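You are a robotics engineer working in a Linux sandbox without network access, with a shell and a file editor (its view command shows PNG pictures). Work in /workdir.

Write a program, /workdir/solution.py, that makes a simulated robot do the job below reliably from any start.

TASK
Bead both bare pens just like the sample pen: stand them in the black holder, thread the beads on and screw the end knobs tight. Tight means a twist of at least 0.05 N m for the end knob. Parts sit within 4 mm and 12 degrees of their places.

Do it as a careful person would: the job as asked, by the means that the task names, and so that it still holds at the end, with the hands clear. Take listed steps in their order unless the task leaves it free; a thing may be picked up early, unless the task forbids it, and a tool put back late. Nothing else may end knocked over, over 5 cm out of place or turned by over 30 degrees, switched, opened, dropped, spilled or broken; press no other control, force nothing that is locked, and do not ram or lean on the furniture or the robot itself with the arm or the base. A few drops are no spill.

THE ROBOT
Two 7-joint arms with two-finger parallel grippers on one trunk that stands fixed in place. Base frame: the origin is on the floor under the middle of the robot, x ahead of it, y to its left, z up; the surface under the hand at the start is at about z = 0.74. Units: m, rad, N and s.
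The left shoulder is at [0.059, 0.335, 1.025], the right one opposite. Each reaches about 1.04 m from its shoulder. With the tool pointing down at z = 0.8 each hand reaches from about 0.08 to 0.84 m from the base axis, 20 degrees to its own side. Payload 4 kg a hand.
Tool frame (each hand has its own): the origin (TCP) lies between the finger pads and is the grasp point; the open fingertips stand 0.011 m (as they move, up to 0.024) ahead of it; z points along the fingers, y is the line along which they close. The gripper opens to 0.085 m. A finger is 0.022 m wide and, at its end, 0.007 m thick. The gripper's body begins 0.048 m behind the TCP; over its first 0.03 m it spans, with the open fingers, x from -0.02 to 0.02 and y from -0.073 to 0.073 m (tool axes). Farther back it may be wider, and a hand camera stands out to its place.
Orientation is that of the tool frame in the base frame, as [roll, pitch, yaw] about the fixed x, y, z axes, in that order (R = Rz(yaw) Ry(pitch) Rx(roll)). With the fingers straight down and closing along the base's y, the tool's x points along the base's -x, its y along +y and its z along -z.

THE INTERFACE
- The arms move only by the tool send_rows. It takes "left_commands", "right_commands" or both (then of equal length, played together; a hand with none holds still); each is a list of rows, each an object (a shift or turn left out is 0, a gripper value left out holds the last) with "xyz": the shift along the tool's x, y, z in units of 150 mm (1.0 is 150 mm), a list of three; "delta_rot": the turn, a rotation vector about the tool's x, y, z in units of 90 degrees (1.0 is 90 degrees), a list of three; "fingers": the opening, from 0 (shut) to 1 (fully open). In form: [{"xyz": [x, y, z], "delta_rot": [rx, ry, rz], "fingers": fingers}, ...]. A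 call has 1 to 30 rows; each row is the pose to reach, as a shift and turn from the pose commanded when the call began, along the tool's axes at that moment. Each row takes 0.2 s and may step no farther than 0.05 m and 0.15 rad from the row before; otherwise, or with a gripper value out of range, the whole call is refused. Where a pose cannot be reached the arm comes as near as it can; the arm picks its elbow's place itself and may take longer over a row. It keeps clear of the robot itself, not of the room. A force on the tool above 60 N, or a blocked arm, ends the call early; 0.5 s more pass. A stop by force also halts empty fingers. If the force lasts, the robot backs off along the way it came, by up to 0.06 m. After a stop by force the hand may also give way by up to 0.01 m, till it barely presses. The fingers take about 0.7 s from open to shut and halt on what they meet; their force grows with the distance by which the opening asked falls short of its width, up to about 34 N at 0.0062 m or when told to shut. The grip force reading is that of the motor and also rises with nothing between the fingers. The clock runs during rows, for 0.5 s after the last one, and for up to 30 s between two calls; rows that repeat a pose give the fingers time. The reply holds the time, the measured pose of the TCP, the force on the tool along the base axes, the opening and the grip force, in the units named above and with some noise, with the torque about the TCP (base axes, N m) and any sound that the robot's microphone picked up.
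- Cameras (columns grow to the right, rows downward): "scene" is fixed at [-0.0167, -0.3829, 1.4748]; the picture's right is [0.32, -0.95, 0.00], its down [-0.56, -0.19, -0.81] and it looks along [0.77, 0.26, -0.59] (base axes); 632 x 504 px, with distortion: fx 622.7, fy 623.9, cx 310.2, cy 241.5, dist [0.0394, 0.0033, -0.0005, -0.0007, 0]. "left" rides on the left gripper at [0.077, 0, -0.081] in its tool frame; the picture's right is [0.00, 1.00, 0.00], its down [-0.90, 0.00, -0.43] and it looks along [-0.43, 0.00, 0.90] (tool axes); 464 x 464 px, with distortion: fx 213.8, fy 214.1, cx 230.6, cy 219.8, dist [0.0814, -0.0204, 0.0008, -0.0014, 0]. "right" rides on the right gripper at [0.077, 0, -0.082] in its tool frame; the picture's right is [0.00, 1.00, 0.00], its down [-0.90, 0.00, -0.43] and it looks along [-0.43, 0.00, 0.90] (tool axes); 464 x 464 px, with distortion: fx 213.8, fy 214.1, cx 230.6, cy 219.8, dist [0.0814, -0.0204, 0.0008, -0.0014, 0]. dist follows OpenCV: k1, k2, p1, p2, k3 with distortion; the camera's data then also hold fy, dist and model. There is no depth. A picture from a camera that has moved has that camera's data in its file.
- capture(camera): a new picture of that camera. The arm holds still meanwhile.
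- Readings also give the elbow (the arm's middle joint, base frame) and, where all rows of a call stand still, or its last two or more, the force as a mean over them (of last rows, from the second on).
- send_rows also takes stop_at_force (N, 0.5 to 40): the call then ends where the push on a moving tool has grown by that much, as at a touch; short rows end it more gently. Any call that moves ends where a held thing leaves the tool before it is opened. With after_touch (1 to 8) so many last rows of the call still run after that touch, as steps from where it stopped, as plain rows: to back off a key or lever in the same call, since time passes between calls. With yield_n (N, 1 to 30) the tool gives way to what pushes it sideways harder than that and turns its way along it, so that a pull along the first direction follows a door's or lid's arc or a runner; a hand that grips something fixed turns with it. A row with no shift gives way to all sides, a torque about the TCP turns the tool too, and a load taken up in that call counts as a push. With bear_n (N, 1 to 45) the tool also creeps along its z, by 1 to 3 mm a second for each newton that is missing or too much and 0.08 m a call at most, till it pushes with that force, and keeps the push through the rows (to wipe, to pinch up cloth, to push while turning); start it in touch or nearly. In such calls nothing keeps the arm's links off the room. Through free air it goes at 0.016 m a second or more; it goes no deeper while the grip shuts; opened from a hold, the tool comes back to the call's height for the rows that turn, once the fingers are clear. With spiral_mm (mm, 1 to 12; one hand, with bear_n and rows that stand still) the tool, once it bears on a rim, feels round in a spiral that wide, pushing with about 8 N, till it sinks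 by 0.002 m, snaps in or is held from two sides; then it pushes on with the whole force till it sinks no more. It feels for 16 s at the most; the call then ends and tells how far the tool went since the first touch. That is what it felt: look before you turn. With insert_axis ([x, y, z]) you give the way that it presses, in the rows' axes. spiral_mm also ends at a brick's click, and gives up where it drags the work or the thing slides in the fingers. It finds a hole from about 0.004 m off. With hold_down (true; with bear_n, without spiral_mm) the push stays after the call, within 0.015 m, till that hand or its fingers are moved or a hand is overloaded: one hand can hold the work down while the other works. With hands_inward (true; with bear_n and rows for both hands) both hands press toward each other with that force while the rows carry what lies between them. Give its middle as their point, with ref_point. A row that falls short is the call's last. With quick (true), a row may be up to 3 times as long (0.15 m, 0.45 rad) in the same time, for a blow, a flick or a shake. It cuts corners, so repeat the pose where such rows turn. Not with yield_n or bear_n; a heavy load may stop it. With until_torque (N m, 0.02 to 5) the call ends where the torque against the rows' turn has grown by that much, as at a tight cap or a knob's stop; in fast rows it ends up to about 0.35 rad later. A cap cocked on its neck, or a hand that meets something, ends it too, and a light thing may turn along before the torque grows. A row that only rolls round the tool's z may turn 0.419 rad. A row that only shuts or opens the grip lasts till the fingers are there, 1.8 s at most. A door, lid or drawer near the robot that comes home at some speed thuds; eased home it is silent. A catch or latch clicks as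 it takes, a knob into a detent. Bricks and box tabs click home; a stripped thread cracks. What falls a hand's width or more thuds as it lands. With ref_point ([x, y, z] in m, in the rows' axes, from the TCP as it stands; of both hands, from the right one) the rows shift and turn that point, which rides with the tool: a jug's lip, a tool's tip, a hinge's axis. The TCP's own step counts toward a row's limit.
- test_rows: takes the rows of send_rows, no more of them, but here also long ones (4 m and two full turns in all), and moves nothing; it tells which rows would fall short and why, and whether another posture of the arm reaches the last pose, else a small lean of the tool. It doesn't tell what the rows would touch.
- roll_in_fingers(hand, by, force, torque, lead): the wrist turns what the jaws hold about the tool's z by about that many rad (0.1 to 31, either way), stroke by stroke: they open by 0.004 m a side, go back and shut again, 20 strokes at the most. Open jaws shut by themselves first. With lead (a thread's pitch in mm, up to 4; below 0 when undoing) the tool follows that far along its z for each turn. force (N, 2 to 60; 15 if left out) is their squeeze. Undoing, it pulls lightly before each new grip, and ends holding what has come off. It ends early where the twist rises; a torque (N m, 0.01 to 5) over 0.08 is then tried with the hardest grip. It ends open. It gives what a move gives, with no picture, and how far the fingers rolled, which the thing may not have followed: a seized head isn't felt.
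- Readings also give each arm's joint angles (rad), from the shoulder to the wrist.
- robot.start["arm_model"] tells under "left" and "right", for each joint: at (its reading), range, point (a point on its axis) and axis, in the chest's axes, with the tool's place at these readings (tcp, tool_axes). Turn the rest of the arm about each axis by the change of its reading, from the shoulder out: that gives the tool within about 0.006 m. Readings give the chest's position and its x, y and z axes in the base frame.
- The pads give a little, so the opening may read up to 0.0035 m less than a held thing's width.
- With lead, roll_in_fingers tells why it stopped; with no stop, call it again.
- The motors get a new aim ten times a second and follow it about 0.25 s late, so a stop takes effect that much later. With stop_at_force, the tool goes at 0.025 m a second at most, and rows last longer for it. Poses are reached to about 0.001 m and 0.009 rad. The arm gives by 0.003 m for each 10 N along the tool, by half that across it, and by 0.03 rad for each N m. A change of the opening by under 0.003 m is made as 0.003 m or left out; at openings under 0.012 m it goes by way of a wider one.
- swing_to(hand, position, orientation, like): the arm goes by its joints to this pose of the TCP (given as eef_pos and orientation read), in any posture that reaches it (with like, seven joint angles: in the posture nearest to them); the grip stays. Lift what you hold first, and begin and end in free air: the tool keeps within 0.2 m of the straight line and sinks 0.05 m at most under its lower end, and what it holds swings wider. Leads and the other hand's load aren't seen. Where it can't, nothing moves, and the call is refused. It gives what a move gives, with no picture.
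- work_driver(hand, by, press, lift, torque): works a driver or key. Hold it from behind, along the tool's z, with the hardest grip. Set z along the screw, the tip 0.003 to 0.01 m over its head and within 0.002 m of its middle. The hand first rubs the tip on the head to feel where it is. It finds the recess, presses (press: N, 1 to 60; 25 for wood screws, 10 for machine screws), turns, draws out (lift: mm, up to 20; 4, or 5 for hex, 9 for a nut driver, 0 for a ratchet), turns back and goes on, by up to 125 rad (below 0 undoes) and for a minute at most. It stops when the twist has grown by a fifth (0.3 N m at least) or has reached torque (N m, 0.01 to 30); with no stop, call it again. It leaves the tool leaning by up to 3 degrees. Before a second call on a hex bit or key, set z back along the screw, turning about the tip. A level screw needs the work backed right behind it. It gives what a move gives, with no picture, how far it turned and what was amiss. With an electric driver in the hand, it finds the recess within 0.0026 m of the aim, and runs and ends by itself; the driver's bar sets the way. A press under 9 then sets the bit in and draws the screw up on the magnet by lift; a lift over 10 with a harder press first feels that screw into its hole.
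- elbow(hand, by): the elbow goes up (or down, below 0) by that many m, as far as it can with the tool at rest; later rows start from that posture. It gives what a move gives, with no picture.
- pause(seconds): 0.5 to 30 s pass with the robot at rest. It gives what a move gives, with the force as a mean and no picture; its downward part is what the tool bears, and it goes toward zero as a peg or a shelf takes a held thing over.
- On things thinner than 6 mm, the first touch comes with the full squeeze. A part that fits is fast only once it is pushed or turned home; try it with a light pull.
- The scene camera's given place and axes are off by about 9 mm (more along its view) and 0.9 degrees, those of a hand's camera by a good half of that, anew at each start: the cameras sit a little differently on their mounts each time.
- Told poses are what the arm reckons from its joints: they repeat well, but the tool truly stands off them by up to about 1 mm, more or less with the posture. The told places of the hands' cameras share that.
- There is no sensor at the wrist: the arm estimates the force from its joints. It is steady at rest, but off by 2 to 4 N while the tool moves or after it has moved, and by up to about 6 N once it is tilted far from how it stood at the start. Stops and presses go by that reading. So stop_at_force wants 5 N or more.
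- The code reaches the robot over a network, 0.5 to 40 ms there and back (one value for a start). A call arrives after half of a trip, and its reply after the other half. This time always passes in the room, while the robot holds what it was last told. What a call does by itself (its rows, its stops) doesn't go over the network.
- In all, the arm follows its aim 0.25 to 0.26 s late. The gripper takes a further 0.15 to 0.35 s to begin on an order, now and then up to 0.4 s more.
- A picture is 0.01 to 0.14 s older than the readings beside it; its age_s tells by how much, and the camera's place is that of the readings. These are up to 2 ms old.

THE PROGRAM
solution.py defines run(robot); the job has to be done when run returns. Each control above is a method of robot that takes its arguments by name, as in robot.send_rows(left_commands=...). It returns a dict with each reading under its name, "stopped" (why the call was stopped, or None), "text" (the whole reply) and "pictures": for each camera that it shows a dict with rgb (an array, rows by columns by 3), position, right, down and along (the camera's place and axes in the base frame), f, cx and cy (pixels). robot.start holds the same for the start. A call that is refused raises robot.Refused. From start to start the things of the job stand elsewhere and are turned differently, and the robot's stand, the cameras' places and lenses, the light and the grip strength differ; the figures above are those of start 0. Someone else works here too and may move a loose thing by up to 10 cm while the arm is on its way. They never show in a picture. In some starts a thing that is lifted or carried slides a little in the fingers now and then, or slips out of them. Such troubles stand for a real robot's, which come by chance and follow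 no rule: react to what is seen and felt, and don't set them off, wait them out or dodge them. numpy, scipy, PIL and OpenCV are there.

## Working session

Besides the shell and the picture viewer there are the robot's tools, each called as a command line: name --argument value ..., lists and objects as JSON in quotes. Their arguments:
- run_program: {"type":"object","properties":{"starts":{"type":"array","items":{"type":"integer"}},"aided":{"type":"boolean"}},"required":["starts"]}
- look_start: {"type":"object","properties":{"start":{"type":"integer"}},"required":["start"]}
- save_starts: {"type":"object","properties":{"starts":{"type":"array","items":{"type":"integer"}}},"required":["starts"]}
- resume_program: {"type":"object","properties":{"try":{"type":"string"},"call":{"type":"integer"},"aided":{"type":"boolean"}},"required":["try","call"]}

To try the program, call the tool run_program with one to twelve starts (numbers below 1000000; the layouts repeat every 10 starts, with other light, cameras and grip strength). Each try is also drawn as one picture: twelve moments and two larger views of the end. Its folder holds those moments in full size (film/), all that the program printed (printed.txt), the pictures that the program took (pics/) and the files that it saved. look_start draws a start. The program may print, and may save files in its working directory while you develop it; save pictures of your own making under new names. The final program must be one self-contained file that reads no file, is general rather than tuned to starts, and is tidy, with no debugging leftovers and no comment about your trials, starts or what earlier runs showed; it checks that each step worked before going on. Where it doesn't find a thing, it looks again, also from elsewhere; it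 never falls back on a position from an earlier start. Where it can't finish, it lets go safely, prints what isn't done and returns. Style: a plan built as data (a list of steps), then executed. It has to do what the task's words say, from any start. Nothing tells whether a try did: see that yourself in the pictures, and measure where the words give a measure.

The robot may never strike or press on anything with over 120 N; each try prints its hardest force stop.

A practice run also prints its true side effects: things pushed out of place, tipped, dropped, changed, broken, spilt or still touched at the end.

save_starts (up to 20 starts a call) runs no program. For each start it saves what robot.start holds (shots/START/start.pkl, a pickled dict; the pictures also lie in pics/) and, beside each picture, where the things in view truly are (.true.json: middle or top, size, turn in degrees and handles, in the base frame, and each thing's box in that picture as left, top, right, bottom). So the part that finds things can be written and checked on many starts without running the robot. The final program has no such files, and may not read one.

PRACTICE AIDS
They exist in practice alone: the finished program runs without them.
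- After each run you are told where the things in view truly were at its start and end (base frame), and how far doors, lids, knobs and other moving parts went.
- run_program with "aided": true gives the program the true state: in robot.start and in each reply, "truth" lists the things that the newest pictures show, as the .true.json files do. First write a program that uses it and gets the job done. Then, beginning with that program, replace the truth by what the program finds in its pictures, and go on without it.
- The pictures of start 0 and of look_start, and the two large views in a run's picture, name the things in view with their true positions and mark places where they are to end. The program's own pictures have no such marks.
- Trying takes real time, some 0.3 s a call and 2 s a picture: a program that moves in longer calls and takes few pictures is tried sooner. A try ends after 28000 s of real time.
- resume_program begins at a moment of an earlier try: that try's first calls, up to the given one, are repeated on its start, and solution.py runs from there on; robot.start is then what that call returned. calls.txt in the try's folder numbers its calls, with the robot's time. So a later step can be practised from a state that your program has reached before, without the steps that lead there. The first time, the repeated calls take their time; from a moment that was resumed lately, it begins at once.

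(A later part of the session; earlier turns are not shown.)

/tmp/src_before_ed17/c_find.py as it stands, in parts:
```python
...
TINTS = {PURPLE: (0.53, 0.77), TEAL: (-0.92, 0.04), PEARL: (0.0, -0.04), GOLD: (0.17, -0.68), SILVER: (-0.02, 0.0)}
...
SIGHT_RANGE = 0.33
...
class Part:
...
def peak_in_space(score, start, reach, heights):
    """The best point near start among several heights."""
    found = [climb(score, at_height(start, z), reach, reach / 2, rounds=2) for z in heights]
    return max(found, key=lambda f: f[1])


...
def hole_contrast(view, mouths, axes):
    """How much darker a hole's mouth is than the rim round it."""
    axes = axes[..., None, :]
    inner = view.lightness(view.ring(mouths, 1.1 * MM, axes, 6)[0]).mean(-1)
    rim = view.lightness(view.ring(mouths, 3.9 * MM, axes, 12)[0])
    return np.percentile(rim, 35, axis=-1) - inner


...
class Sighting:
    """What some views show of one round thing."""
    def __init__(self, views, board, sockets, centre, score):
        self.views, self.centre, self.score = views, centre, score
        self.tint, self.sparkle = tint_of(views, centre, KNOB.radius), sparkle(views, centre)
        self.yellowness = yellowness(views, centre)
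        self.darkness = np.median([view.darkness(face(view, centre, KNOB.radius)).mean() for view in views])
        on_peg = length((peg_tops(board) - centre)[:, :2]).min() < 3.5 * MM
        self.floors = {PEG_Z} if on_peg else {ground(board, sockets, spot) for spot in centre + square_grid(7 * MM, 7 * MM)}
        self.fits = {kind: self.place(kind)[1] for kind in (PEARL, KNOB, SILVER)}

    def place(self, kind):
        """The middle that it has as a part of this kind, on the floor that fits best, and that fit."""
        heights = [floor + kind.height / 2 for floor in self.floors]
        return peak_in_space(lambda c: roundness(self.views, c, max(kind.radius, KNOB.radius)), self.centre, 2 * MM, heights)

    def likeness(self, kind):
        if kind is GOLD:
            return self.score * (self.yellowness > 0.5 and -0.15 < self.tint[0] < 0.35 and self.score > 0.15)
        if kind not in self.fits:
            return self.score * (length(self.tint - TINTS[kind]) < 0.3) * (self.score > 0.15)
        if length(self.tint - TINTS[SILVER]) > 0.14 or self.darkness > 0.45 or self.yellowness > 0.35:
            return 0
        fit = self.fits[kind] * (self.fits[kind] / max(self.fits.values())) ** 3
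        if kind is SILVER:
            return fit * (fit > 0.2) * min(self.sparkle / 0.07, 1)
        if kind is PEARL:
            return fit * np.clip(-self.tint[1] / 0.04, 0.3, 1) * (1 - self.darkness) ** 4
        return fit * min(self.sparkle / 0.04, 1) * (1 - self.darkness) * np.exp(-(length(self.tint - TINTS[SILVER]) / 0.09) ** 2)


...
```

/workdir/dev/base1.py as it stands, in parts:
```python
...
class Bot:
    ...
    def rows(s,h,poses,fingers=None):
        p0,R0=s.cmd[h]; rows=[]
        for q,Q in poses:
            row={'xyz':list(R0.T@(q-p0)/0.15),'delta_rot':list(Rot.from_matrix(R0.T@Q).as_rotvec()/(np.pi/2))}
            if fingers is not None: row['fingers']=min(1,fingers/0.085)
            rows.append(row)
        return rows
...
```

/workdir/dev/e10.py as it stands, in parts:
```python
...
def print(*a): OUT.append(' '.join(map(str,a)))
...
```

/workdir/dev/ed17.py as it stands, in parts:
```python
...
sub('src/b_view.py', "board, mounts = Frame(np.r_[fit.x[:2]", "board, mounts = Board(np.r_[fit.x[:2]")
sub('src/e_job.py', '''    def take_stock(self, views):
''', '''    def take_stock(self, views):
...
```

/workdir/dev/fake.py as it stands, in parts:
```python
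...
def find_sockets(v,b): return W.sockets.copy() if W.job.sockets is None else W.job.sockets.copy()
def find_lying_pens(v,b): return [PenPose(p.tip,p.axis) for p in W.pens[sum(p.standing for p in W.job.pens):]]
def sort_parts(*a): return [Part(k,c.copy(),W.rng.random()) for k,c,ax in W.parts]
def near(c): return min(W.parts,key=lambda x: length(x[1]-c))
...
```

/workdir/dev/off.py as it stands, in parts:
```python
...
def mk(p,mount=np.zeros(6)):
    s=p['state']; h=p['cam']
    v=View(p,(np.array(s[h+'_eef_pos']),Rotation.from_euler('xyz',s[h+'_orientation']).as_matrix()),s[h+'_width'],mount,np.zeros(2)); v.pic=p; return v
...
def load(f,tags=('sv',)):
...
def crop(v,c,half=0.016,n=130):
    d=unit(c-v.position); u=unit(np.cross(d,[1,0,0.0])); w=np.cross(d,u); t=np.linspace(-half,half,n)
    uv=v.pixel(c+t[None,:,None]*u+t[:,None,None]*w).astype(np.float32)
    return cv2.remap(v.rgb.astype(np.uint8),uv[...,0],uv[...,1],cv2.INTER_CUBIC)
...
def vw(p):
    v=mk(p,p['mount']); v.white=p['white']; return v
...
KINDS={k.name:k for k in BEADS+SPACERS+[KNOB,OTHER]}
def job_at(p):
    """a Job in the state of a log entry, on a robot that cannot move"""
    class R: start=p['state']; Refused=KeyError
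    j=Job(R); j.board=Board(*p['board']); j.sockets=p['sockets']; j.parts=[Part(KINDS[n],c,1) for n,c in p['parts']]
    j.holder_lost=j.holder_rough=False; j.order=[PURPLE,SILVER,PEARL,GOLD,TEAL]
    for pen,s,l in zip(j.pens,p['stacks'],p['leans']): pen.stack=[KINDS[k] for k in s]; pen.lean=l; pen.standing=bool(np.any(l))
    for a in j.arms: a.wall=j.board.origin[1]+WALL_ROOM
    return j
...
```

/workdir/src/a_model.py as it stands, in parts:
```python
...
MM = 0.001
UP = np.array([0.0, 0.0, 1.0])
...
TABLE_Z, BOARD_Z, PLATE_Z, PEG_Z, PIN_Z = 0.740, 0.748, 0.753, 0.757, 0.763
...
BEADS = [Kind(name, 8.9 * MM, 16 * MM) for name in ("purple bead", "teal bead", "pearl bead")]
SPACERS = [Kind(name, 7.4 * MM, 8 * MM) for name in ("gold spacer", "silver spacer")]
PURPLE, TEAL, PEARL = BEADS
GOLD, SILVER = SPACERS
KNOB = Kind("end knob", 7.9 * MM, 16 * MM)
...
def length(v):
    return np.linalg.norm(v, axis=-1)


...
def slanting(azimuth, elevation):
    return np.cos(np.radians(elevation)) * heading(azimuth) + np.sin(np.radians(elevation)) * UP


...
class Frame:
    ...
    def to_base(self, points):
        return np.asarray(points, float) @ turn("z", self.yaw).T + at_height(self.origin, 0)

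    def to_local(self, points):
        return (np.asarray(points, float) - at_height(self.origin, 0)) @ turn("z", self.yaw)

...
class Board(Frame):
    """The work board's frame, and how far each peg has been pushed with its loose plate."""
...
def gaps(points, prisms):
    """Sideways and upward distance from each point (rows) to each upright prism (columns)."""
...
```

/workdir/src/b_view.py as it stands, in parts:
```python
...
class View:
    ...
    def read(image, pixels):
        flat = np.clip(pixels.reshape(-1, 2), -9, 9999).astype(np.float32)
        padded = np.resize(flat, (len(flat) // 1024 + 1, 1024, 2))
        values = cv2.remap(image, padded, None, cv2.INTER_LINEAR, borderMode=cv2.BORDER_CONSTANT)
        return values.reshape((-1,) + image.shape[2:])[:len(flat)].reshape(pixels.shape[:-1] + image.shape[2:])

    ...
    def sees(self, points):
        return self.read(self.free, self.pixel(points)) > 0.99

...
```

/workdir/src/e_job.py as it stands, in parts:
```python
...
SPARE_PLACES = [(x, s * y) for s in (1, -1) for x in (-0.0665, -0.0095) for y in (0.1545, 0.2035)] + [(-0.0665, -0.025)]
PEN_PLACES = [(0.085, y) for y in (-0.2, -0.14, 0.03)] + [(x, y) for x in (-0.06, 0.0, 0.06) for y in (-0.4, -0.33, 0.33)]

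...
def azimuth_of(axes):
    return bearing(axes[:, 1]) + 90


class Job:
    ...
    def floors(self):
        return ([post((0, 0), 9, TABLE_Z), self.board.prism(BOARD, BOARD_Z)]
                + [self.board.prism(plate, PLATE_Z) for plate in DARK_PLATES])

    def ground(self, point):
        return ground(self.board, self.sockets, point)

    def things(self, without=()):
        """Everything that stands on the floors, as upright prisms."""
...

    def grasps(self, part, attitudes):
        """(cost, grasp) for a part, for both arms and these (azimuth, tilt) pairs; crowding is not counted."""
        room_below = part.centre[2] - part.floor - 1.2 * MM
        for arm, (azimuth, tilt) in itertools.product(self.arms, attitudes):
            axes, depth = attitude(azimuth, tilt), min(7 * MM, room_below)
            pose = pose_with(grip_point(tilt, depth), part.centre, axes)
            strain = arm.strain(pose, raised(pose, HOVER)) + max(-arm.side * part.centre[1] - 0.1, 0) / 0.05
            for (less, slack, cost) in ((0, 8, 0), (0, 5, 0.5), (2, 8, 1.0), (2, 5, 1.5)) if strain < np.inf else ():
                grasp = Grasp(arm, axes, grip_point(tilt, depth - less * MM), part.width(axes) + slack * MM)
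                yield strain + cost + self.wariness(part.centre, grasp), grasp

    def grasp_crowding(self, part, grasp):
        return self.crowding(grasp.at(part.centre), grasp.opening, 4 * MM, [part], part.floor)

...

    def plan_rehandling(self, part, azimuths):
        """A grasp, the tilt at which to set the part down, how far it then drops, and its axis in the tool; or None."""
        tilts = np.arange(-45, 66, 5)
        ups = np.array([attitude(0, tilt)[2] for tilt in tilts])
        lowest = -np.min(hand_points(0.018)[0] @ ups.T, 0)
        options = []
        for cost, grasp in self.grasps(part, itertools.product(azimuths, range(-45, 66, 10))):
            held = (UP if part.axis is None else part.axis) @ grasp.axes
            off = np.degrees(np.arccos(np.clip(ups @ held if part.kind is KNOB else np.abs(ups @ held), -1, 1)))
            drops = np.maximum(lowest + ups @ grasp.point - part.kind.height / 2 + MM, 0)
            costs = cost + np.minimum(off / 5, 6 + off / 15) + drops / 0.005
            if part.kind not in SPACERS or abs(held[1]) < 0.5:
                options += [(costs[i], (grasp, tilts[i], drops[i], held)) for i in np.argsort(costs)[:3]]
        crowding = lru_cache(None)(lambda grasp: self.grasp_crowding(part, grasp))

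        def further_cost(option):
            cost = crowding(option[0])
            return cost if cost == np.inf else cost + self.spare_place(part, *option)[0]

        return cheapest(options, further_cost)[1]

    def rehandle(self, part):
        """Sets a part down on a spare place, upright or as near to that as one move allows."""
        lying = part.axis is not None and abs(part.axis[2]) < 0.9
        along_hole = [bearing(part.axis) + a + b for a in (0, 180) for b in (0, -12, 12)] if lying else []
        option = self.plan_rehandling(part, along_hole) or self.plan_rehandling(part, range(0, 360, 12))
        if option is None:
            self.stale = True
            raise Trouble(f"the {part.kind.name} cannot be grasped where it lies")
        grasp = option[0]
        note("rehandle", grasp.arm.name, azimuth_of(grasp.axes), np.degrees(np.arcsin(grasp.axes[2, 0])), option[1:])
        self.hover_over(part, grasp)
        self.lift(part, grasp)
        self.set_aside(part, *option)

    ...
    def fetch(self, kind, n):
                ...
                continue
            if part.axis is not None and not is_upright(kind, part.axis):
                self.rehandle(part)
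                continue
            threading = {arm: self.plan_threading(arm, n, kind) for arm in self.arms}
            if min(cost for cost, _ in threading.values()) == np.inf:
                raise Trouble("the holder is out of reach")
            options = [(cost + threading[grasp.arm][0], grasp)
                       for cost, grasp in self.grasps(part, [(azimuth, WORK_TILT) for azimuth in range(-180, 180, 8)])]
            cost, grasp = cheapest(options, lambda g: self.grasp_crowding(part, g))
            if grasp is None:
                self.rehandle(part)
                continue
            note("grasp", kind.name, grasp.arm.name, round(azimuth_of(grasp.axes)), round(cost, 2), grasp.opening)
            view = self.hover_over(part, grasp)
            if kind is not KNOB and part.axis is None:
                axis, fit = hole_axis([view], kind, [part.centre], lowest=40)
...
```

View /workdir/runs/031_start32/film.png

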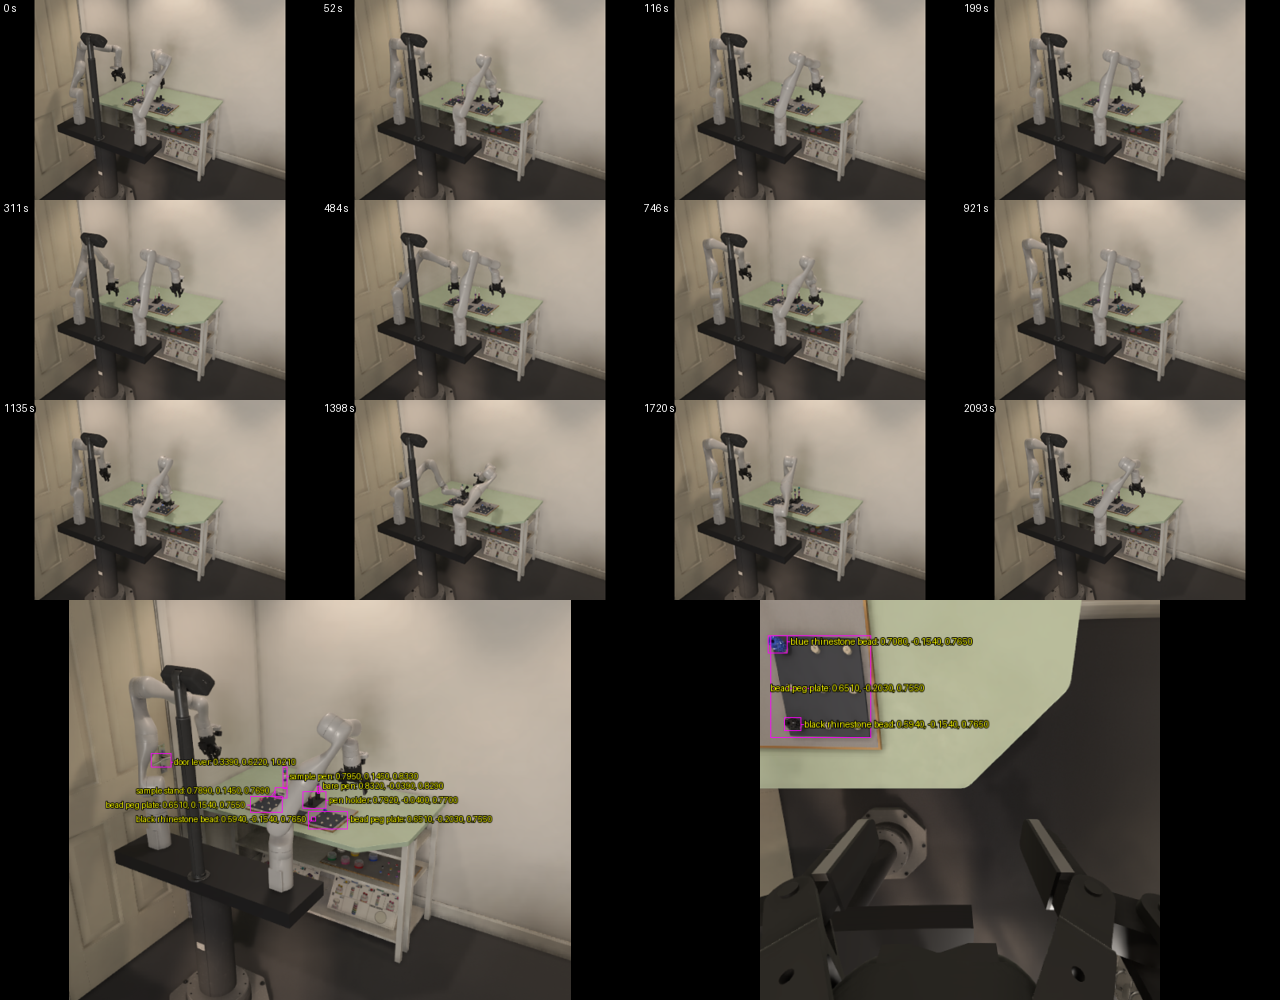

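```bash
cd /workdir && cat dev/sheet.py | head -20; cat > dev/t53.py <<'EOF'
exec(open('/workdir/dev/off.py').read())
def lazy(run): return pickle.load(open(f'/workdir/runs/{run}/log.pkl','rb'))
def dec(p): p=dict(p); p['rgb']=cv2.imdecode(p['png'],1); return p
L=lazy('031_start32'); ims=[]
for p in L[-4:]:
    v=vw(dec(p)); c=p['sockets'].mean(0)+0.075*UP; ims.append(crop(v,c,0.075,300))
L=lazy('031_start33')
for p in L[534:538]:
    v=vw(dec(p)); ims.append(crop(v,np.array([.672,-.085,.756]),0.06,300))
cv2.imwrite('v/t53.png',np.vstack([np.hstack(ims[:4]),np.hstack(ims[4:])])[...,::-1])
EOF
python3 dev/t53.py; sed -n 28,37p runs/031_start33/notes.txt | cut -c1-250; sed -n 122,150p runs/031_start33/notes.txt | cut -c1-200;  sed -n 168,218p runs/031_start33/notes.txt | cut -c1-200
```

```text
import sys,pickle,numpy as np,cv2
from PIL import Image
def sheet(ims,out,cols=3,scale=1.0,labels=None):
    ims=[cv2.resize(np.ascontiguousarray(i),None,fx=scale,fy=scale,interpolation=cv2.INTER_CUBIC) for i in ims]
    h=max(i.shape[0] for i in ims); w=max(i.shape[1] for i in ims)
    rows=(len(ims)+cols-1)//cols
    W=np.zeros((rows*h,cols*w,3),np.uint8)
    for k,i in enumerate(ims):
        if i.ndim==2: i=np.dstack([i]*3)
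        i=i.copy()
        if labels: cv2.putText(i,str(labels[k]),(3,12),cv2.FONT_HERSHEY_SIMPLEX,0.42,(255,255,0),1,cv2.LINE_AA)
        W[k//cols*h:k//cols*h+i.shape[0],k%cols*w:k%cols*w+i.shape[1]]=i
    Image.fromarray(W).save(out)
if __name__=='__main__':
    L=pickle.load(open(sys.argv[1],'rb'))
    idx=eval(sys.argv[2]) if len(sys.argv)>2 else range(len(L))
    sc=float(sys.argv[3]) if len(sys.argv)>3 else 1
    cols=int(sys.argv[4]) if len(sys.argv)>4 else 3
    sheet([L[i]['rgb'] for i in idx],'/workdir/v/s.png',cols,sc,[f"{i} {L[i]['tag']}" for i in idx])
 204.8 #47 seat [-0.41 -0.08 -3.95] [ 2.1 -1.9  1.8]
 214.2 #50 sits purple bead 0.215 0.0664
 214.2 #50 STEP thread part 2 onto pen 1
 214.2 #50 grasp silver spacer left -20 0.04 0.0228
 219.1 #51 hover silver spacer 0.787 [-0.33  0.08  0.  ]
 219.1 #51 hole [ 0.04 -0.13  0.99] 0.309
 235.5 #52 HEARD ['heard: thud']
 235.5 #52 STOPPED stopped in row 13 (left hand): the held thing left the tool; the commanded pose is now the measured one
 235.5 #52 TROUBLE the left arm stopped: stopped in row 13 (left hand): the held thing left the tool; the commanded pose is now the measured one carry_out/call/thread/bring_over_rod/look_past_load/go/travel/send
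 277.2 #66 pegs 0
1079.4 #289 pegs 0
1079.4 #289 stock [('teal b', 0.49, 0.709, 0.197, 0.765), ('gold s', 0.49, 0.632, -0.207, 0.761), ('silver', 0.17, 0.508, 0.077, 0.744), ('pearl ', 0.12, 0.535, -0.225, 0.756), ('end kn', 0.33, 0.72, 
1079.4 #289 grasp silver spacer left -52 0.05 0.0228
1088.5 #290 hover silver spacer 0.286 [ 1.25 -0.5   0.  ]
1088.5 #290 hole [0.63 0.4  0.67] -0.0725
1115.4 #295 examine 0.176 [-2.5  1.   0. ]
1115.4 #295 examined silver spacer [-0.99 -0.09  0.1 ]
1115.4 #295 rehandle right 5.01 65 (np.int64(-20), np.float64(0.0058025116946636415), array([-0.33,  0.  , -0.95]))
1124.8 #296 hover silver spacer 0.266 [ 3.67 -2.75  0.  ]
1141.5 #296 grasp silver spacer right 28 0.14 0.0228
1145.3 #297 hover silver spacer 0.637 [ 3.17 -0.5   0.  ]
1145.3 #297 hole [-0.35  0.65  0.67] 0.201
1173.8 #302 examine 0.192 [1. 0. 0.]
1173.8 #302 examined silver spacer [-0.2  -0.04  0.98]
1173.8 #302 grasp silver spacer right 28 0.14 0.0228
1177.8 #303 hover silver spacer 0.696 [-1.08  0.    0.  ]
1197.4 #307 rod 1 0.056 0.58 [ 0.61 -3.39  0.  ]
1201.1 #308 held 0.8 [ 1.6 -1.9  0. ]
1204.0 #308 entry True [0.82 0.47 3.9 ] [1.9 1.2 2.2]
1214.5 #312 rod 1 0.056 0.57 [ 0.89 -3.5   0.  ]
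1218.3 #313 held 0.78 [ 0.7 -1.8  0. ]
1221.1 #313 entry True [0.98 0.7  3.98] [2.  0.9 2.2]
1231.5 #317 rod 1 0.056 0.59 [ 0.44 -3.44  0.  ]
1234.7 #318 held 0.91 [ 0.3 -1.7  0. ]
1237.4 #318 entry True [1.54 0.29 3.79] [3.  1.2 8.8]
1247.9 #322 rod 1 0.056 0.58 [ 0.61 -3.33  0.  ]
1251.1 #323 held 0.88 [ 0.4  -1.55  0.  ]
1254.1 #323 entry True [-1.14  0.38  3.71] [1.8 0.7 1.2]
1255.2 #323 TROUBLE the silver spacer does not go onto the rod carry_out/call/thread
1685.5 #471 stock [('teal b', 0.49, 0.709, 0.197, 0.765), ('gold s', 0.5, 0.632, -0.207, 0.761), ('silver', 0.2, 0.72, 0.075, 0.752), ('pearl ', 0.11, 0.535, -0.225, 0.756), ('end kn', 0.3, 0.61, -0.1
1685.5 #471 grasp silver spacer left -20 0.7 0.0228
1696.6 #472 hover silver spacer 0.696 [-1.25 -1.    0.  ]
1696.6 #472 hole [0.04 0.06 1.  ] 0.601
1714.0 #476 rod 1 0.056 0.51 [ 1.17 -2.78  0.  ]
1717.1 #477 held 0.46 [-0.1 -0.4  0. ]
1719.8 #477 entry True [ 1.52 -0.49  1.54] [ 0.3 -0.3  6.4]
1730.2 #481 rod 1 0.056 0.51 [ 1.33 -2.94  0.  ]
1733.4 #482 held 0.56 [ 0.5  -0.65  0.  ]
1737.0 #482 entry False [-0.44 -0.71 -4.21] [ 1.1 -1.1  1.3]
1738.2 #482 seat [ 0.75 -1.35 42.58] [-1.9  2.3  1.3]
1748.4 #485 sits silver spacer 0.205 0.0292
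1748.4 #485 STEP thread part 3 onto pen 2
1748.4 #485 grasp pearl bead right 44 0.21 0.0258
1755.6 #486 hover pearl bead 0.548 [0.58 0.17 0.  ]
1755.6 #486 hole [0. 0. 1.] 0.858
1778.0 #490 rod 1 0.048 0.54 [ 0.44 -3.89  0.  ]
1781.2 #491 held 0.75 [ 0.8  -1.55  0.  ]
1783.9 #491 entry False [ 0.68  0.05 -0.15] [2.8 1.2 1.2]
1786.0 #491 seat [ 0.62 -0.51 -4.36] [2.1 1.  1.5]
1793.8 #494 sits pearl bead 0.18 0.0469
1793.8 #494 STEP thread part 4 onto pen 2
1793.8 #494 grasp gold spacer right 28 0.02 0.0228
1797.2 #495 hover gold spacer 0.793 [ 0.25 -0.83  0.  ]
1797.2 #495 hole [-0.02  0.34  0.94] 0.382
1816.9 #499 rod 1 0.032 0.65 [ 1.33 -4.06  0.  ]
1819.5 #500 held 1.28 [-0.1 -1.6  0. ]
1822.2 #500 entry False [ 0.18 -0.18 -4.71] [ 1.6  0.1 -0.1]
1823.7 #500 seat [-0.1   0.1   0.29] [ 1.   0.2 -0.6]
1834.0 #503 sits gold spacer 0.413 0.0931
1834.0 #503 STEP thread part 5 onto pen 2
1834.0 #503 grasp teal bead left -12 0.03 0.0258
1841.5 #504 hover teal bead 0.531 [ 0.5  -0.67  0.  ]
1841.5 #504 hole [ 0.04 -0.13  0.99] 0.221
1859.6 #508 rod 1 0.024 0.4 [ 0.78 -3.39  0.  ]
1862.8 #509 held 1.33 [-0.8 -0.6  0. ]
1867.3 #509 entry False [-0.46 -0.31  0.19] [-0.5  0.7  1.3]
1868.4 #509 seat [-0.11 -0.12 -4.51] [-1.  -0.1  2. ]
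1877.4 #512 sits teal bead 0.262 0.23
1877.4 #512 STEP put the end knob on pen 1
1908.4 #517 examine 0.255 [-1.5 -1.   0. ]
1908.4 #517 examined end knob [0. 0. 1.]
1908.4 #517 grasp end knob right 28 0.01 0.0238
1913.7 #518 hover end knob 0.651 [ 1.   -0.08  0.  ]
1929.2 #520 STOPPED stopped in row 6 (right hand): the held thing left the tool; the commanded pose is now the measured one
1929.2 #520 TROUBLE the right arm stopped: stopped in row 6 (right hand): the held thing left the tool; the commanded pose is now the measured one carry_out/call/put_on_knob/bring_over_rod/look_past_l
1968.0 #534 pegs 1.86
1968.0 #534 stock [('end kn', 0.17, 0.664, -0.086, 0.756), ('end kn', 0.08, 0.681, -0.082, 0.756), ('other ', 0.36, 0.656, 0.249, 0.765), ('other ', 0.32, 0.694, -0.113, 0.765), ('other ', 0.0, 0.58, 
1997.8 #539 examine 0.199 [0.5 0.5 0. ]
1997.8 #539 examined end knob [0. 0. 1.]
1997.8 #539 TROUBLE the end knob cannot be grasped where it lies carry_out/call/put_on_knob/fetch/rehandle
```

View /workdir/v/t53.png

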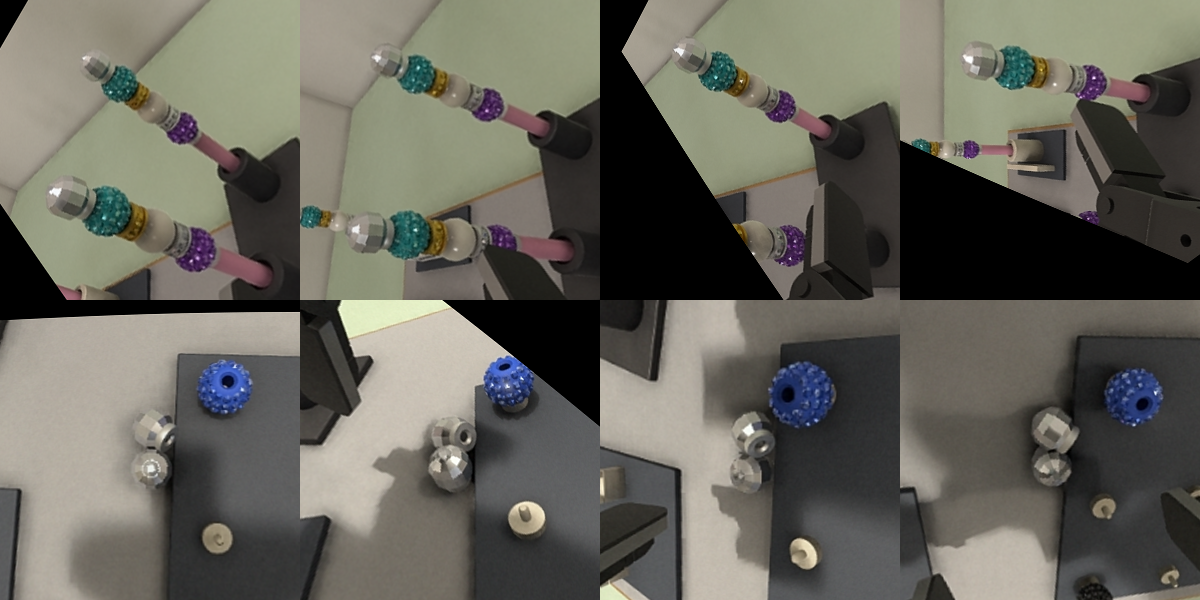

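```bash
cd /workdir && cp -r src dev/src_031 && cat >> dev/off.py <<'EOF'
def lazy(run): return pickle.load(open(f'/workdir/runs/{run}/log.pkl','rb'))
def dec(p): p=dict(p); p['rgb']=cv2.imdecode(p['png'],1); return p
EOF
cat > dev/t54.py <<'EOF'
exec(open('/workdir/dev/off.py').read())
def note(*a): pass
rng=np.random.default_rng(int(sys.argv[1])); N=int(sys.argv[2]); res=[]; t0=time.time()
for run in ['031_start%d'%i for i in range(30,40)]:
    L=lazy(run); P=[p for p in L if p['tag'].endswith('hover_over')]
    for _ in range(N):
        j=job_at(P[rng.integers(len(P))]); kind=(BEADS+SPACERS+[KNOB])[rng.integers(6)]
        while True:
            c=j.board.to_base([rng.uniform(-.15,.2),rng.uniform(-.28,.28),0]); f=j.ground(c); c[2]=f+kind.height/2
            obs=j.things()+[q for q in j.floors() if q[-1]>f+MM]
            s,u=gaps(c[None],obs); d=np.hypot(np.maximum(s,0),np.maximum(u,0))[0]
            if abs(d.min()-kind.radius)<0.7*MM: break
        ax=UP if kind in SPACERS or rng.random()<.3 else slanting(rng.uniform(0,360),rng.uniform(0,50))
        part=Part(kind,c,1,ax); j.parts.append(part)
        ok=j.plan_rehandling(part,range(0,360,12)) is not None
        res.append(ok)
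        if not ok:
            o=obs[int(np.argmin(d))]; print(run[-2:],kind.name,(j.board.to_local(c)/MM).round().tolist(),'floor',round(f,3),'touch',np.round(np.array(o)[[2,3,4,6]],3).tolist(),'holder',None if j.sockets is None else round(length((j.sockets-c)[:,:2]).min()/MM))
print(np.mean(res),len(res),round(time.time()-t0))
EOF
timeout 560 python3 -u dev/t54.py 0 12 2>&1 | tail -60
```

```text
30 end knob [115.0, -1.0, 762.0] floor 0.754 touch [0.065, 0.035, 0.0, 0.754] holder 31
30 silver spacer [120.0, 268.0, 744.0] floor 0.74 touch [0.135, 0.26, 0.0, 0.748] holder 241
30 end knob [139.0, 18.0, 762.0] floor 0.754 touch [0.065, 0.035, 0.0, 0.754] holder 35
31 pearl bead [99.0, 193.0, 761.0] floor 0.753 touch [0.0, 0.0, 0.014, 0.792] holder 133
31 end knob [118.0, -12.0, 762.0] floor 0.754 touch [0.065, 0.035, 0.0, 0.754] holder 24
32 end knob [157.0, 2.0, 762.0] floor 0.754 touch [0.065, 0.035, 0.0, 0.754] holder 23
32 gold spacer [142.0, 203.0, 744.0] floor 0.74 touch [0.135, 0.26, 0.0, 0.748] holder 218
33 pearl bead [114.0, 7.0, 756.0] floor 0.748 touch [0.065, 0.035, 0.0, 0.754] holder 55
34 gold spacer [148.0, -26.0, 744.0] floor 0.74 touch [0.065, 0.035, 0.0, 0.754] holder 56
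34 end knob [105.0, -31.0, 762.0] floor 0.754 touch [0.0, 0.0, 0.012, 0.792] holder 20
35 teal bead [144.0, 227.0, 748.0] floor 0.74 touch [0.135, 0.26, 0.0, 0.748] holder 198
36 pearl bead [115.0, 269.0, 748.0] floor 0.74 touch [0.135, 0.26, 0.0, 0.748] holder 211
36 teal bead [92.0, 114.0, 756.0] floor 0.748 touch [0.028, 0.049, 0.0, 0.753] holder 68
38 silver spacer [83.0, 115.0, 752.0] floor 0.748 touch [0.028, 0.049, 0.0, 0.753] holder 77
38 pearl bead [-122.0, 160.0, 756.0] floor 0.748 touch [0.075, 0.067, 0.0, 0.753] holder 246
38 pearl bead [-125.0, 203.0, 756.0] floor 0.748 touch [0.0, 0.0, 0.008, 0.764] holder 272
39 pearl bead [116.0, 192.0, 761.0] floor 0.753 touch [0.0, 0.0, 0.014, 0.792] holder 162
0.8583333333333333 120 396
```

```bash
cd /workdir && cat > dev/t55.py <<'EOF'
exec(open('/workdir/dev/off.py').read())
L=lazy('031_start33'); V=[vw(dec(p)) for p in L[52:66]]; p=L[66]; b=Board(*p['board']); rows=[]
for c in ([.72,.074,.752],[.664,-.084,.756],[.507,.077,.748],[.535,-.223,.756],[.689,-.209,.761]):
    c=np.array(c); near=sorted([v for v in V if v.sees(c) and length(v.position-c)<SIGHT_RANGE],key=lambda v:length(v.position-c))
    s=Sighting(near,b,p['sockets'],c,0.3)
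    print(c,len(near),{k.name:round(f,2) for k,f in s.fits.items()},{k.name:round(float(s.likeness(k)),2) for k in s.fits},s.tint,round(s.sparkle,3),round(s.darkness,2))
    ims=[crop(v,c,0.018,130) for v in near[:8]]; ims+=[np.zeros_like(ims[0])]*(8-len(ims)); rows.append(np.hstack(ims))
cv2.imwrite('v/t55.png',np.vstack(rows)[...,::-1])
EOF
python3 dev/t55.py
```

```text
[0.72  0.074 0.752] 6 {'pearl bead': 0.25, 'end knob': 0.43, 'silver spacer': 0.33} {'pearl bead': 0.01, 'end knob': 0.36, 'silver spacer': 0.0} [-0.006 -0.007] 0.08 0.13
[ 0.664 -0.084  0.756] 4 {'pearl bead': 0.15, 'end knob': 0.16, 'silver spacer': 0.15} {'pearl bead': 0.03, 'end knob': 0.15, 'silver spacer': 0.0} [-0.002 -0.006] 0.055 0.05
[0.507 0.077 0.748] 4 {'pearl bead': 0.19, 'end knob': 0.21, 'silver spacer': 0.19} {'pearl bead': 0.14, 'end knob': 0.15, 'silver spacer': 0.0} [ 0.002 -0.047] 0.049 0.0
[ 0.535 -0.223  0.756] 3 {'pearl bead': 0.29, 'end knob': 0.26, 'silver spacer': 0.15} {'pearl bead': 0.2, 'end knob': 0.12, 'silver spacer': 0.0} [-0.011 -0.049] 0.053 0.09
[ 0.689 -0.209  0.761] 4 {'pearl bead': 0.32, 'end knob': 0.34, 'silver spacer': 0.53} {'pearl bead': 0.02, 'end knob': 0.09, 'silver spacer': 0.53} [-0.029  0.013] 0.072 0.06
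```

View /workdir/v/t55.png

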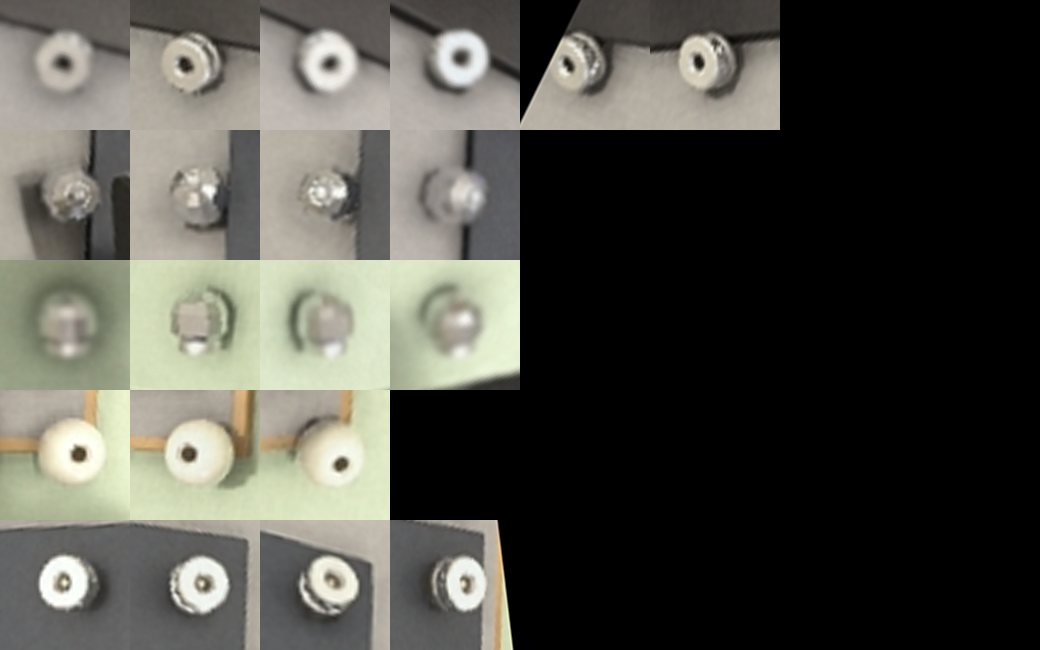

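```bash
cd /workdir && cat > dev/t56.py <<'EOF'
exec(open('/workdir/dev/off.py').read())
def note(*a): pass
def groups(run,most=4):
    L=lazy(run); later={h:next(p for p in L if p['cam']==h and 'get_bearings' not in p['tag']) for h in ('left','right')}
    b=Board(*later['left']['board']); G=[]; last=-9
    for i,p in enumerate(L):
        if '/tour' in p['tag']:
            if i!=last+1: G.append([])
            G[-1].append(p); last=i
    for g in G[:most]:
        g=g[:18] if 'get_bearings' in g[0]['tag'] else g[:14]; V=[]
        for p in g:
            v=mk(dec(p),later[p['cam']]['mount']); v.white=later[p['cam']]['white']; V.append(v)
        yield b,V,g[0]
def eye(views,c,floors):
    f=lambda m: np.percentile([hole_contrast(v,m,UP) for v in views],30,axis=0)
    return peak_in_space(f,c,3*MM,[z+8*MM for z in floors])[1]
if __name__=='__main__':
  rows=[]
  for run in ['031_start%d'%i for i in range(30,40)]+['027_start%d'%i for i in (23,24,27)]+['026_start%d'%i for i in (11,15,18)]:
    for b,V,p in groups(run):
        sockets=find_sockets(V,b); pens=find_lying_pens(V,b)
        used=[KINDS[k] for s in p['stacks'] for k in s]; wanted={k:2-used.count(k) for k in (PURPLE,TEAL,GOLD,SILVER,PEARL,KNOB)}
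        S=[]; init=Sighting.__init__
        def rec(self,*a): init(self,*a); S.append(self)
        Sighting.__init__=rec; parts=sort_parts(V,b,wanted,[],sockets,pens); Sighting.__init__=init
        for s in S:
            if length(s.tint-TINTS[SILVER])>0.14 or s.darkness>0.45 or s.yellowness>0.35: continue
            k=next((q.kind.name for q in parts if length((q.centre-s.centre)[:2])<4*MM),'-')
            rows.append((k,round(eye(s.views,s.centre,s.floors),2),len(s.views),run[-2:],s.centre.round(3).tolist(),round(s.score,2),s.floors=={PEG_Z}))
  pickle.dump(rows,open('/tmp/eye.pkl','wb'))
  for k in sorted({r[0] for r in rows}):
    R=sorted([r for r in rows if r[0]==k],key=lambda r:-r[1]); print(k,len(R),np.percentile([r[1] for r in R],[0,10,50,90,100]))
    for r in (R[:7] if 'silver' not in k else [r for r in R if not r[-1]]): print('    ',r[1:])
EOF
timeout 570 python3 -u dev/t56.py 2>&1 | tail -50
```

```text
- 112 [-0.12  -0.01  -0.     0.089  0.82 ]
     (0.82, 1, '11', [0.892, 0.083, 0.752], 0.17, False)
     (0.23, 2, '27', [0.869, -0.052, 0.752], 0.11, False)
     (0.22, 5, '23', [0.818, 0.185, 0.757], 0.07, False)
     (0.17, 7, '18', [0.569, 0.122, 0.752], 0.07, False)
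     (0.13, 3, '33', [0.808, 0.019, 0.76], 0.07, False)
     (0.13, 3, '33', [0.818, 0.022, 0.748], 0.05, False)
     (0.13, 2, '11', [0.835, 0.119, 0.748], 0.11, False)
end knob 75 [-0.16  -0.082  0.02   0.096  0.87 ]
     (0.87, 6, '33', [0.72, 0.073, 0.756], 0.42, False)
     (0.8, 6, '33', [0.72, 0.073, 0.756], 0.42, False)
     (0.72, 6, '33', [0.72, 0.073, 0.756], 0.4, False)
     (0.46, 4, '33', [0.535, -0.225, 0.76], 0.36, False)
     (0.43, 4, '33', [0.535, -0.225, 0.76], 0.35, False)
     (0.13, 7, '31', [0.549, 0.084, 0.748], 0.21, False)
     (0.11, 5, '30', [0.545, 0.082, 0.748], 0.25, False)
other thing 13 [-0.22  -0.028  0.01   0.082  0.38 ]
     (0.38, 1, '15', [0.624, -0.227, 0.757], 0.08, False)
     (0.09, 4, '33', [0.536, -0.225, 0.76], 0.32, False)
     (0.05, 7, '38', [0.709, -0.254, 0.757], 0.16, True)
     (0.03, 1, '32', [0.652, -0.157, 0.757], 0.09, True)
     (0.03, 5, '18', [0.707, -0.254, 0.757], 0.14, True)
     (0.02, 2, '15', [0.551, -0.318, 0.757], 0.2, True)
     (0.01, 3, '38', [0.652, -0.302, 0.757], 0.24, True)
pearl bead 59 [-0.09 -0.06  0.05  0.45  0.52]
     (0.52, 7, '30', [0.653, -0.176, 0.761], 0.67, False)
     (0.5, 6, '33', [0.535, -0.225, 0.76], 0.35, False)
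     (0.5, 5, '36', [0.647, 0.194, 0.765], 0.66, True)
     (0.48, 5, '24', [0.659, -0.35, 0.752], 0.3, False)
     (0.47, 4, '23', [0.535, -0.225, 0.76], 0.35, False)
     (0.45, 6, '23', [0.534, -0.225, 0.76], 0.36, False)
     (0.45, 4, '23', [0.535, -0.225, 0.76], 0.36, False)
silver spacer 47 [0.3   0.43  0.56  0.734 0.77 ]
```

```bash
cd /workdir && cat > dev/ed18.py <<'EOF'
def sub(path, old, new):
    s = open(path).read(); assert s.count(old) == 1, (path, old, s.count(old)); open(path, 'w').write(s.replace(old, new))
F, J = 'src/c_find.py', 'src/e_job.py'
sub(F, '''        self.fits = {kind: self.place(kind)[1] for kind in (PEARL, KNOB, SILVER)}
''', '''        self.fits = {kind: self.place(kind)[1] for kind in (PEARL, KNOB, SILVER)}
        self.eye = max(self.spacer_hole(), 0) * (len(views) > 1)

    def spacer_hole(self):
        """How clearly most views show a hole where a spacer that lies flat would have it."""
        return peak_in_space(lambda mouths: np.percentile([hole_contrast(view, mouths, UP) for view in self.views], 30, axis=0),
                             self.centre, 3 * MM, [floor + SILVER.height for floor in self.floors])[1]
''')
sub(F, '''            return fit * (fit > 0.2) * min(self.sparkle / 0.07, 1)
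''', '''            return max(fit * (fit > 0.2) * min(self.sparkle / 0.07, 1), self.score * (self.eye > 0.58))
''')
sub(F, '''        return fit * min(self.sparkle / 0.04, 1) * (1 - self.darkness) * np.exp(-(length(self.tint - TINTS[SILVER]) / 0.09) ** 2)
''', '''        colourless = np.exp(-(length(self.tint - TINTS[SILVER]) / 0.09) ** 2)
        return fit * min(self.sparkle / 0.04, 1) * (1 - self.darkness) * (1 - self.eye) * colourless
''')
sub(J, '''PEN_PLACES = [''', '''# Ways to take a part: mm less deep than usual, mm of slack in the opening, and a cost.
GRIPS = [(0, 8, 0), (0, 5, 0.5), (2, 8, 1), (2, 5, 1.5)]
CRAMPED_GRIPS = [(0, 3.5, 0), (2, 3.5, 0.5), (4.6, 5, 1), (4.6, 3.5, 1.5)]
PEN_PLACES = [''')
sub(J, '''    def grasps(self, part, attitudes):''', '''    def grasps(self, part, attitudes, grips):''')
sub(J, '''for (less, slack, cost) in ((0, 8, 0), (0, 5, 0.5), (2, 8, 1.0), (2, 5, 1.5)) if strain < np.inf else ():''', '''for less, slack, cost in grips if strain < np.inf else ():''')
sub(J, '''    def plan_rehandling(self, part, azimuths):''', '''    def plan_rehandling(self, part, azimuths, grips):''')
sub(J, '''itertools.product(azimuths, range(-45, 66, 10))):''', '''itertools.product(azimuths, range(-45, 66, 10)), grips):''')
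sub(J, '''        option = self.plan_rehandling(part, along_hole) or self.plan_rehandling(part, range(0, 360, 12))
''', '''        option = (self.plan_rehandling(part, along_hole, GRIPS) or self.plan_rehandling(part, range(0, 360, 12), GRIPS)
                  or self.plan_rehandling(part, range(0, 360, 8), CRAMPED_GRIPS))
''')
sub(J, '''for azimuth in range(-180, 180, 8)])]''', '''for azimuth in range(-180, 180, 8)], GRIPS)]''')
EOF
python3 dev/ed18.py && cat > dev/t57.py <<'EOF'
exec(open('/workdir/dev/off.py').read())
def note(*a): pass
cases=[('30',KNOB,115,-1),('30',SILVER,120,268),('31',PEARL,99,193),('32',GOLD,142,203),('33',PEARL,114,7),('35',TEAL,144,227),('36',PEARL,115,269),('36',TEAL,92,114),('38',SILVER,83,115),('38',PEARL,-122,160),('38',PEARL,-125,203)]
def report(j,part,tag):
    t=time.time(); G=list(j.grasps(part,itertools.product(range(0,360,12),range(-45,66,10)),GRIPS)); ok=[g for c,g in G if j.grasp_crowding(part,g)<np.inf]
    o=j.plan_rehandling(part,range(0,360,8),CRAMPED_GRIPS)
    print(tag,'reach',len(G),'free',len(ok),'cramped',None if o is None else (o[0].arm.name,round(azimuth_of(o[0].axes)),round(np.degrees(np.arcsin(o[0].axes[2,0]))),round(o[0].opening,4)),round(time.time()-t,1))
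p=lazy('031_start33')[538]; j=job_at(p)
for part in j.parts[:2]: part.axis=UP; report(j,part,'knobs33')
for r,kind,x,y in cases:
    L=lazy('031_start'+r); P=[p for p in L if p['tag'].endswith('hover_over')]; j=job_at(P[len(P)//3])
    c=j.board.to_base([x*MM,y*MM,0]); c[2]=j.ground(c)+kind.height/2; part=Part(kind,c,1,UP); j.parts.append(part); report(j,part,(r,kind.name,x,y,c.round(2).tolist()))
EOF
timeout 570 python3 -u dev/t57.py 2>&1 | tail -20
```

```text
knobs33 reach 1576 free 0 cramped ('right', 24, -5, np.float64(0.0208)) 21.7
knobs33 reach 1452 free 0 cramped ('right', 8, -5, np.float64(0.0208)) 27.7
('30', 'end knob', 115, -1, [0.83, -0.02, 0.76]) reach 472 free 0 cramped None 4.0
('30', 'silver spacer', 120, 268, [0.84, 0.25, 0.74]) reach 400 free 0 cramped None 3.5
('31', 'pearl bead', 99, 193, [0.79, 0.11, 0.76]) reach 616 free 0 cramped None 5.2
('32', 'gold spacer', 142, 203, [0.83, 0.18, 0.74]) reach 456 free 0 cramped None 4.4
('33', 'pearl bead', 114, 7, [0.8, 0.02, 0.76]) reach 640 free 0 cramped None 5.8
('35', 'teal bead', 144, 227, [0.86, 0.09, 0.75]) reach 348 free 0 cramped None 3.2
('36', 'pearl bead', 115, 269, [0.8, 0.33, 0.75]) reach 544 free 0 cramped ('left', 104, -35, 0.0228) 5.9
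('36', 'teal bead', 92, 114, [0.78, 0.17, 0.76]) reach 756 free 0 cramped ('left', 0, 65, 0.0213) 7.0
('38', 'silver spacer', 83, 115, [0.77, 0.04, 0.75]) reach 720 free 0 cramped ('left', 0, 55, 0.0183) 7.9
('38', 'pearl bead', -122, 160, [0.57, 0.09, 0.76]) reach 2192 free 0 cramped ('right', 136, -5, 0.0228) 55.8
('38', 'pearl bead', -125, 203, [0.57, 0.13, 0.76]) reach 2164 free 0 cramped ('left', -64, -5, 0.0228) 42.8
```

```bash
cd /workdir && cat > dev/t58.py <<'EOF'
src=open('/workdir/dev/t56.py').read().split("if __name__")[0]; exec(src)
old={}
for f in sorted(glob.glob('/workdir/dev/src_031/[a-y]_*.py')): exec(compile(open(f).read(),f,'exec'),old)
n=0
for run in ['031_start%d'%i for i in range(30,40)]+['027_start%d'%i for i in (23,24,27)]+['026_start%d'%i for i in (11,15,18)]:
    for gi,(b,V,p) in enumerate(groups(run)):
        sockets=find_sockets(V,b); pens=find_lying_pens(V,b); n+=1
        used=[k for s in p['stacks'] for k in s]; out=[]
        for ns in (old,globals()):
            wanted={ns[k]:2-used.count(ns[k].name) for k in 'PURPLE TEAL GOLD SILVER PEARL KNOB'.split()}
            out.append({(q.kind.name,*q.centre.round(3).tolist()) for q in ns['sort_parts'](V,b,wanted,[],sockets,pens) if q.kind.name!='other thing'})
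        if out[0]!=out[1]: print(run,gi,'old',out[0]-out[1],'new',out[1]-out[0])
print(n)
EOF
timeout 575 python3 -u dev/t58.py 2>&1 | tail -30; cat dev/mkresume.py; grep -n "left the tool" runs/031_start33/calls.txt | cut -c1-200
```

```text
031_start33 1 old {('end knob', 0.72, 0.074, 0.756)} new {('silver spacer', 0.72, 0.075, 0.752), ('end knob', 0.534, -0.225, 0.756)}
031_start33 2 old {('end knob', 0.72, 0.074, 0.756)} new {('end knob', 0.664, -0.085, 0.756), ('silver spacer', 0.721, 0.075, 0.752)}
031_start33 3 old {('end knob', 0.72, 0.074, 0.756)} new {('silver spacer', 0.72, 0.075, 0.752), ('end knob', 0.664, -0.085, 0.756)}
026_start15 1 old {('end knob', 0.769, -0.209, 0.756)} new {('end knob', 0.841, 0.061, 0.761)}
39
"""python3 dev/mkresume.py run logindex first_step last_step ['extra code'] -> dev/x3.py"""
exec(open('/workdir/dev/off.py').read())
run,i,a,b=sys.argv[1],int(sys.argv[2]),int(sys.argv[3]),int(sys.argv[4]); extra=sys.argv[5] if len(sys.argv)>5 else 'job.survey()'
L=pickle.load(open(f'/workdir/runs/{run}/log.pkl','rb')); p=L[i]
later={h:next(q for q in L if q['cam']==h and 'get_bearings' not in q['tag']) for h in ('left','right')}
A=lambda x: f'np.array({np.round(np.array(x,float),6).tolist()})'
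open('/workdir/dev/x3.py','w').write(f'''
_K = {{k.name: k for k in BEADS + SPACERS + [KNOB, OTHER]}}
def _restore(job):
    if job.board is not None: return
    job.board, job.sockets = Board({A(p['board'][0])}, {float(p['board'][1])}), {A(p['sockets'])}
    job.holder_lost = job.holder_rough = False
    job.order = [PURPLE, SILVER, PEARL, GOLD, TEAL]
    job.parts = [Part(_K[n], np.array(c), 0.5) for n, c in {[(n,np.round(c,5).tolist()) for n,c in p['parts']]}]
    for arm, m, w in zip(job.arms, {A([later[h]['mount'] for h in later])}, {A([later[h]['white'] for h in later])}):
        arm.mount, arm.white, arm.wall = m, w, job.board.origin[1] + WALL_ROOM
    for pen, s, l in zip(job.pens, {p['stacks']}, {A(p['leans'])}):
        pen.stack, pen.lean, pen.standing = [_K[k] for k in s], l, bool(np.any(l))
    {extra}
_mp = make_plan
def make_plan(): return [Step("restore", (_restore,))] + _mp()[{a}:{b}]
''')
```

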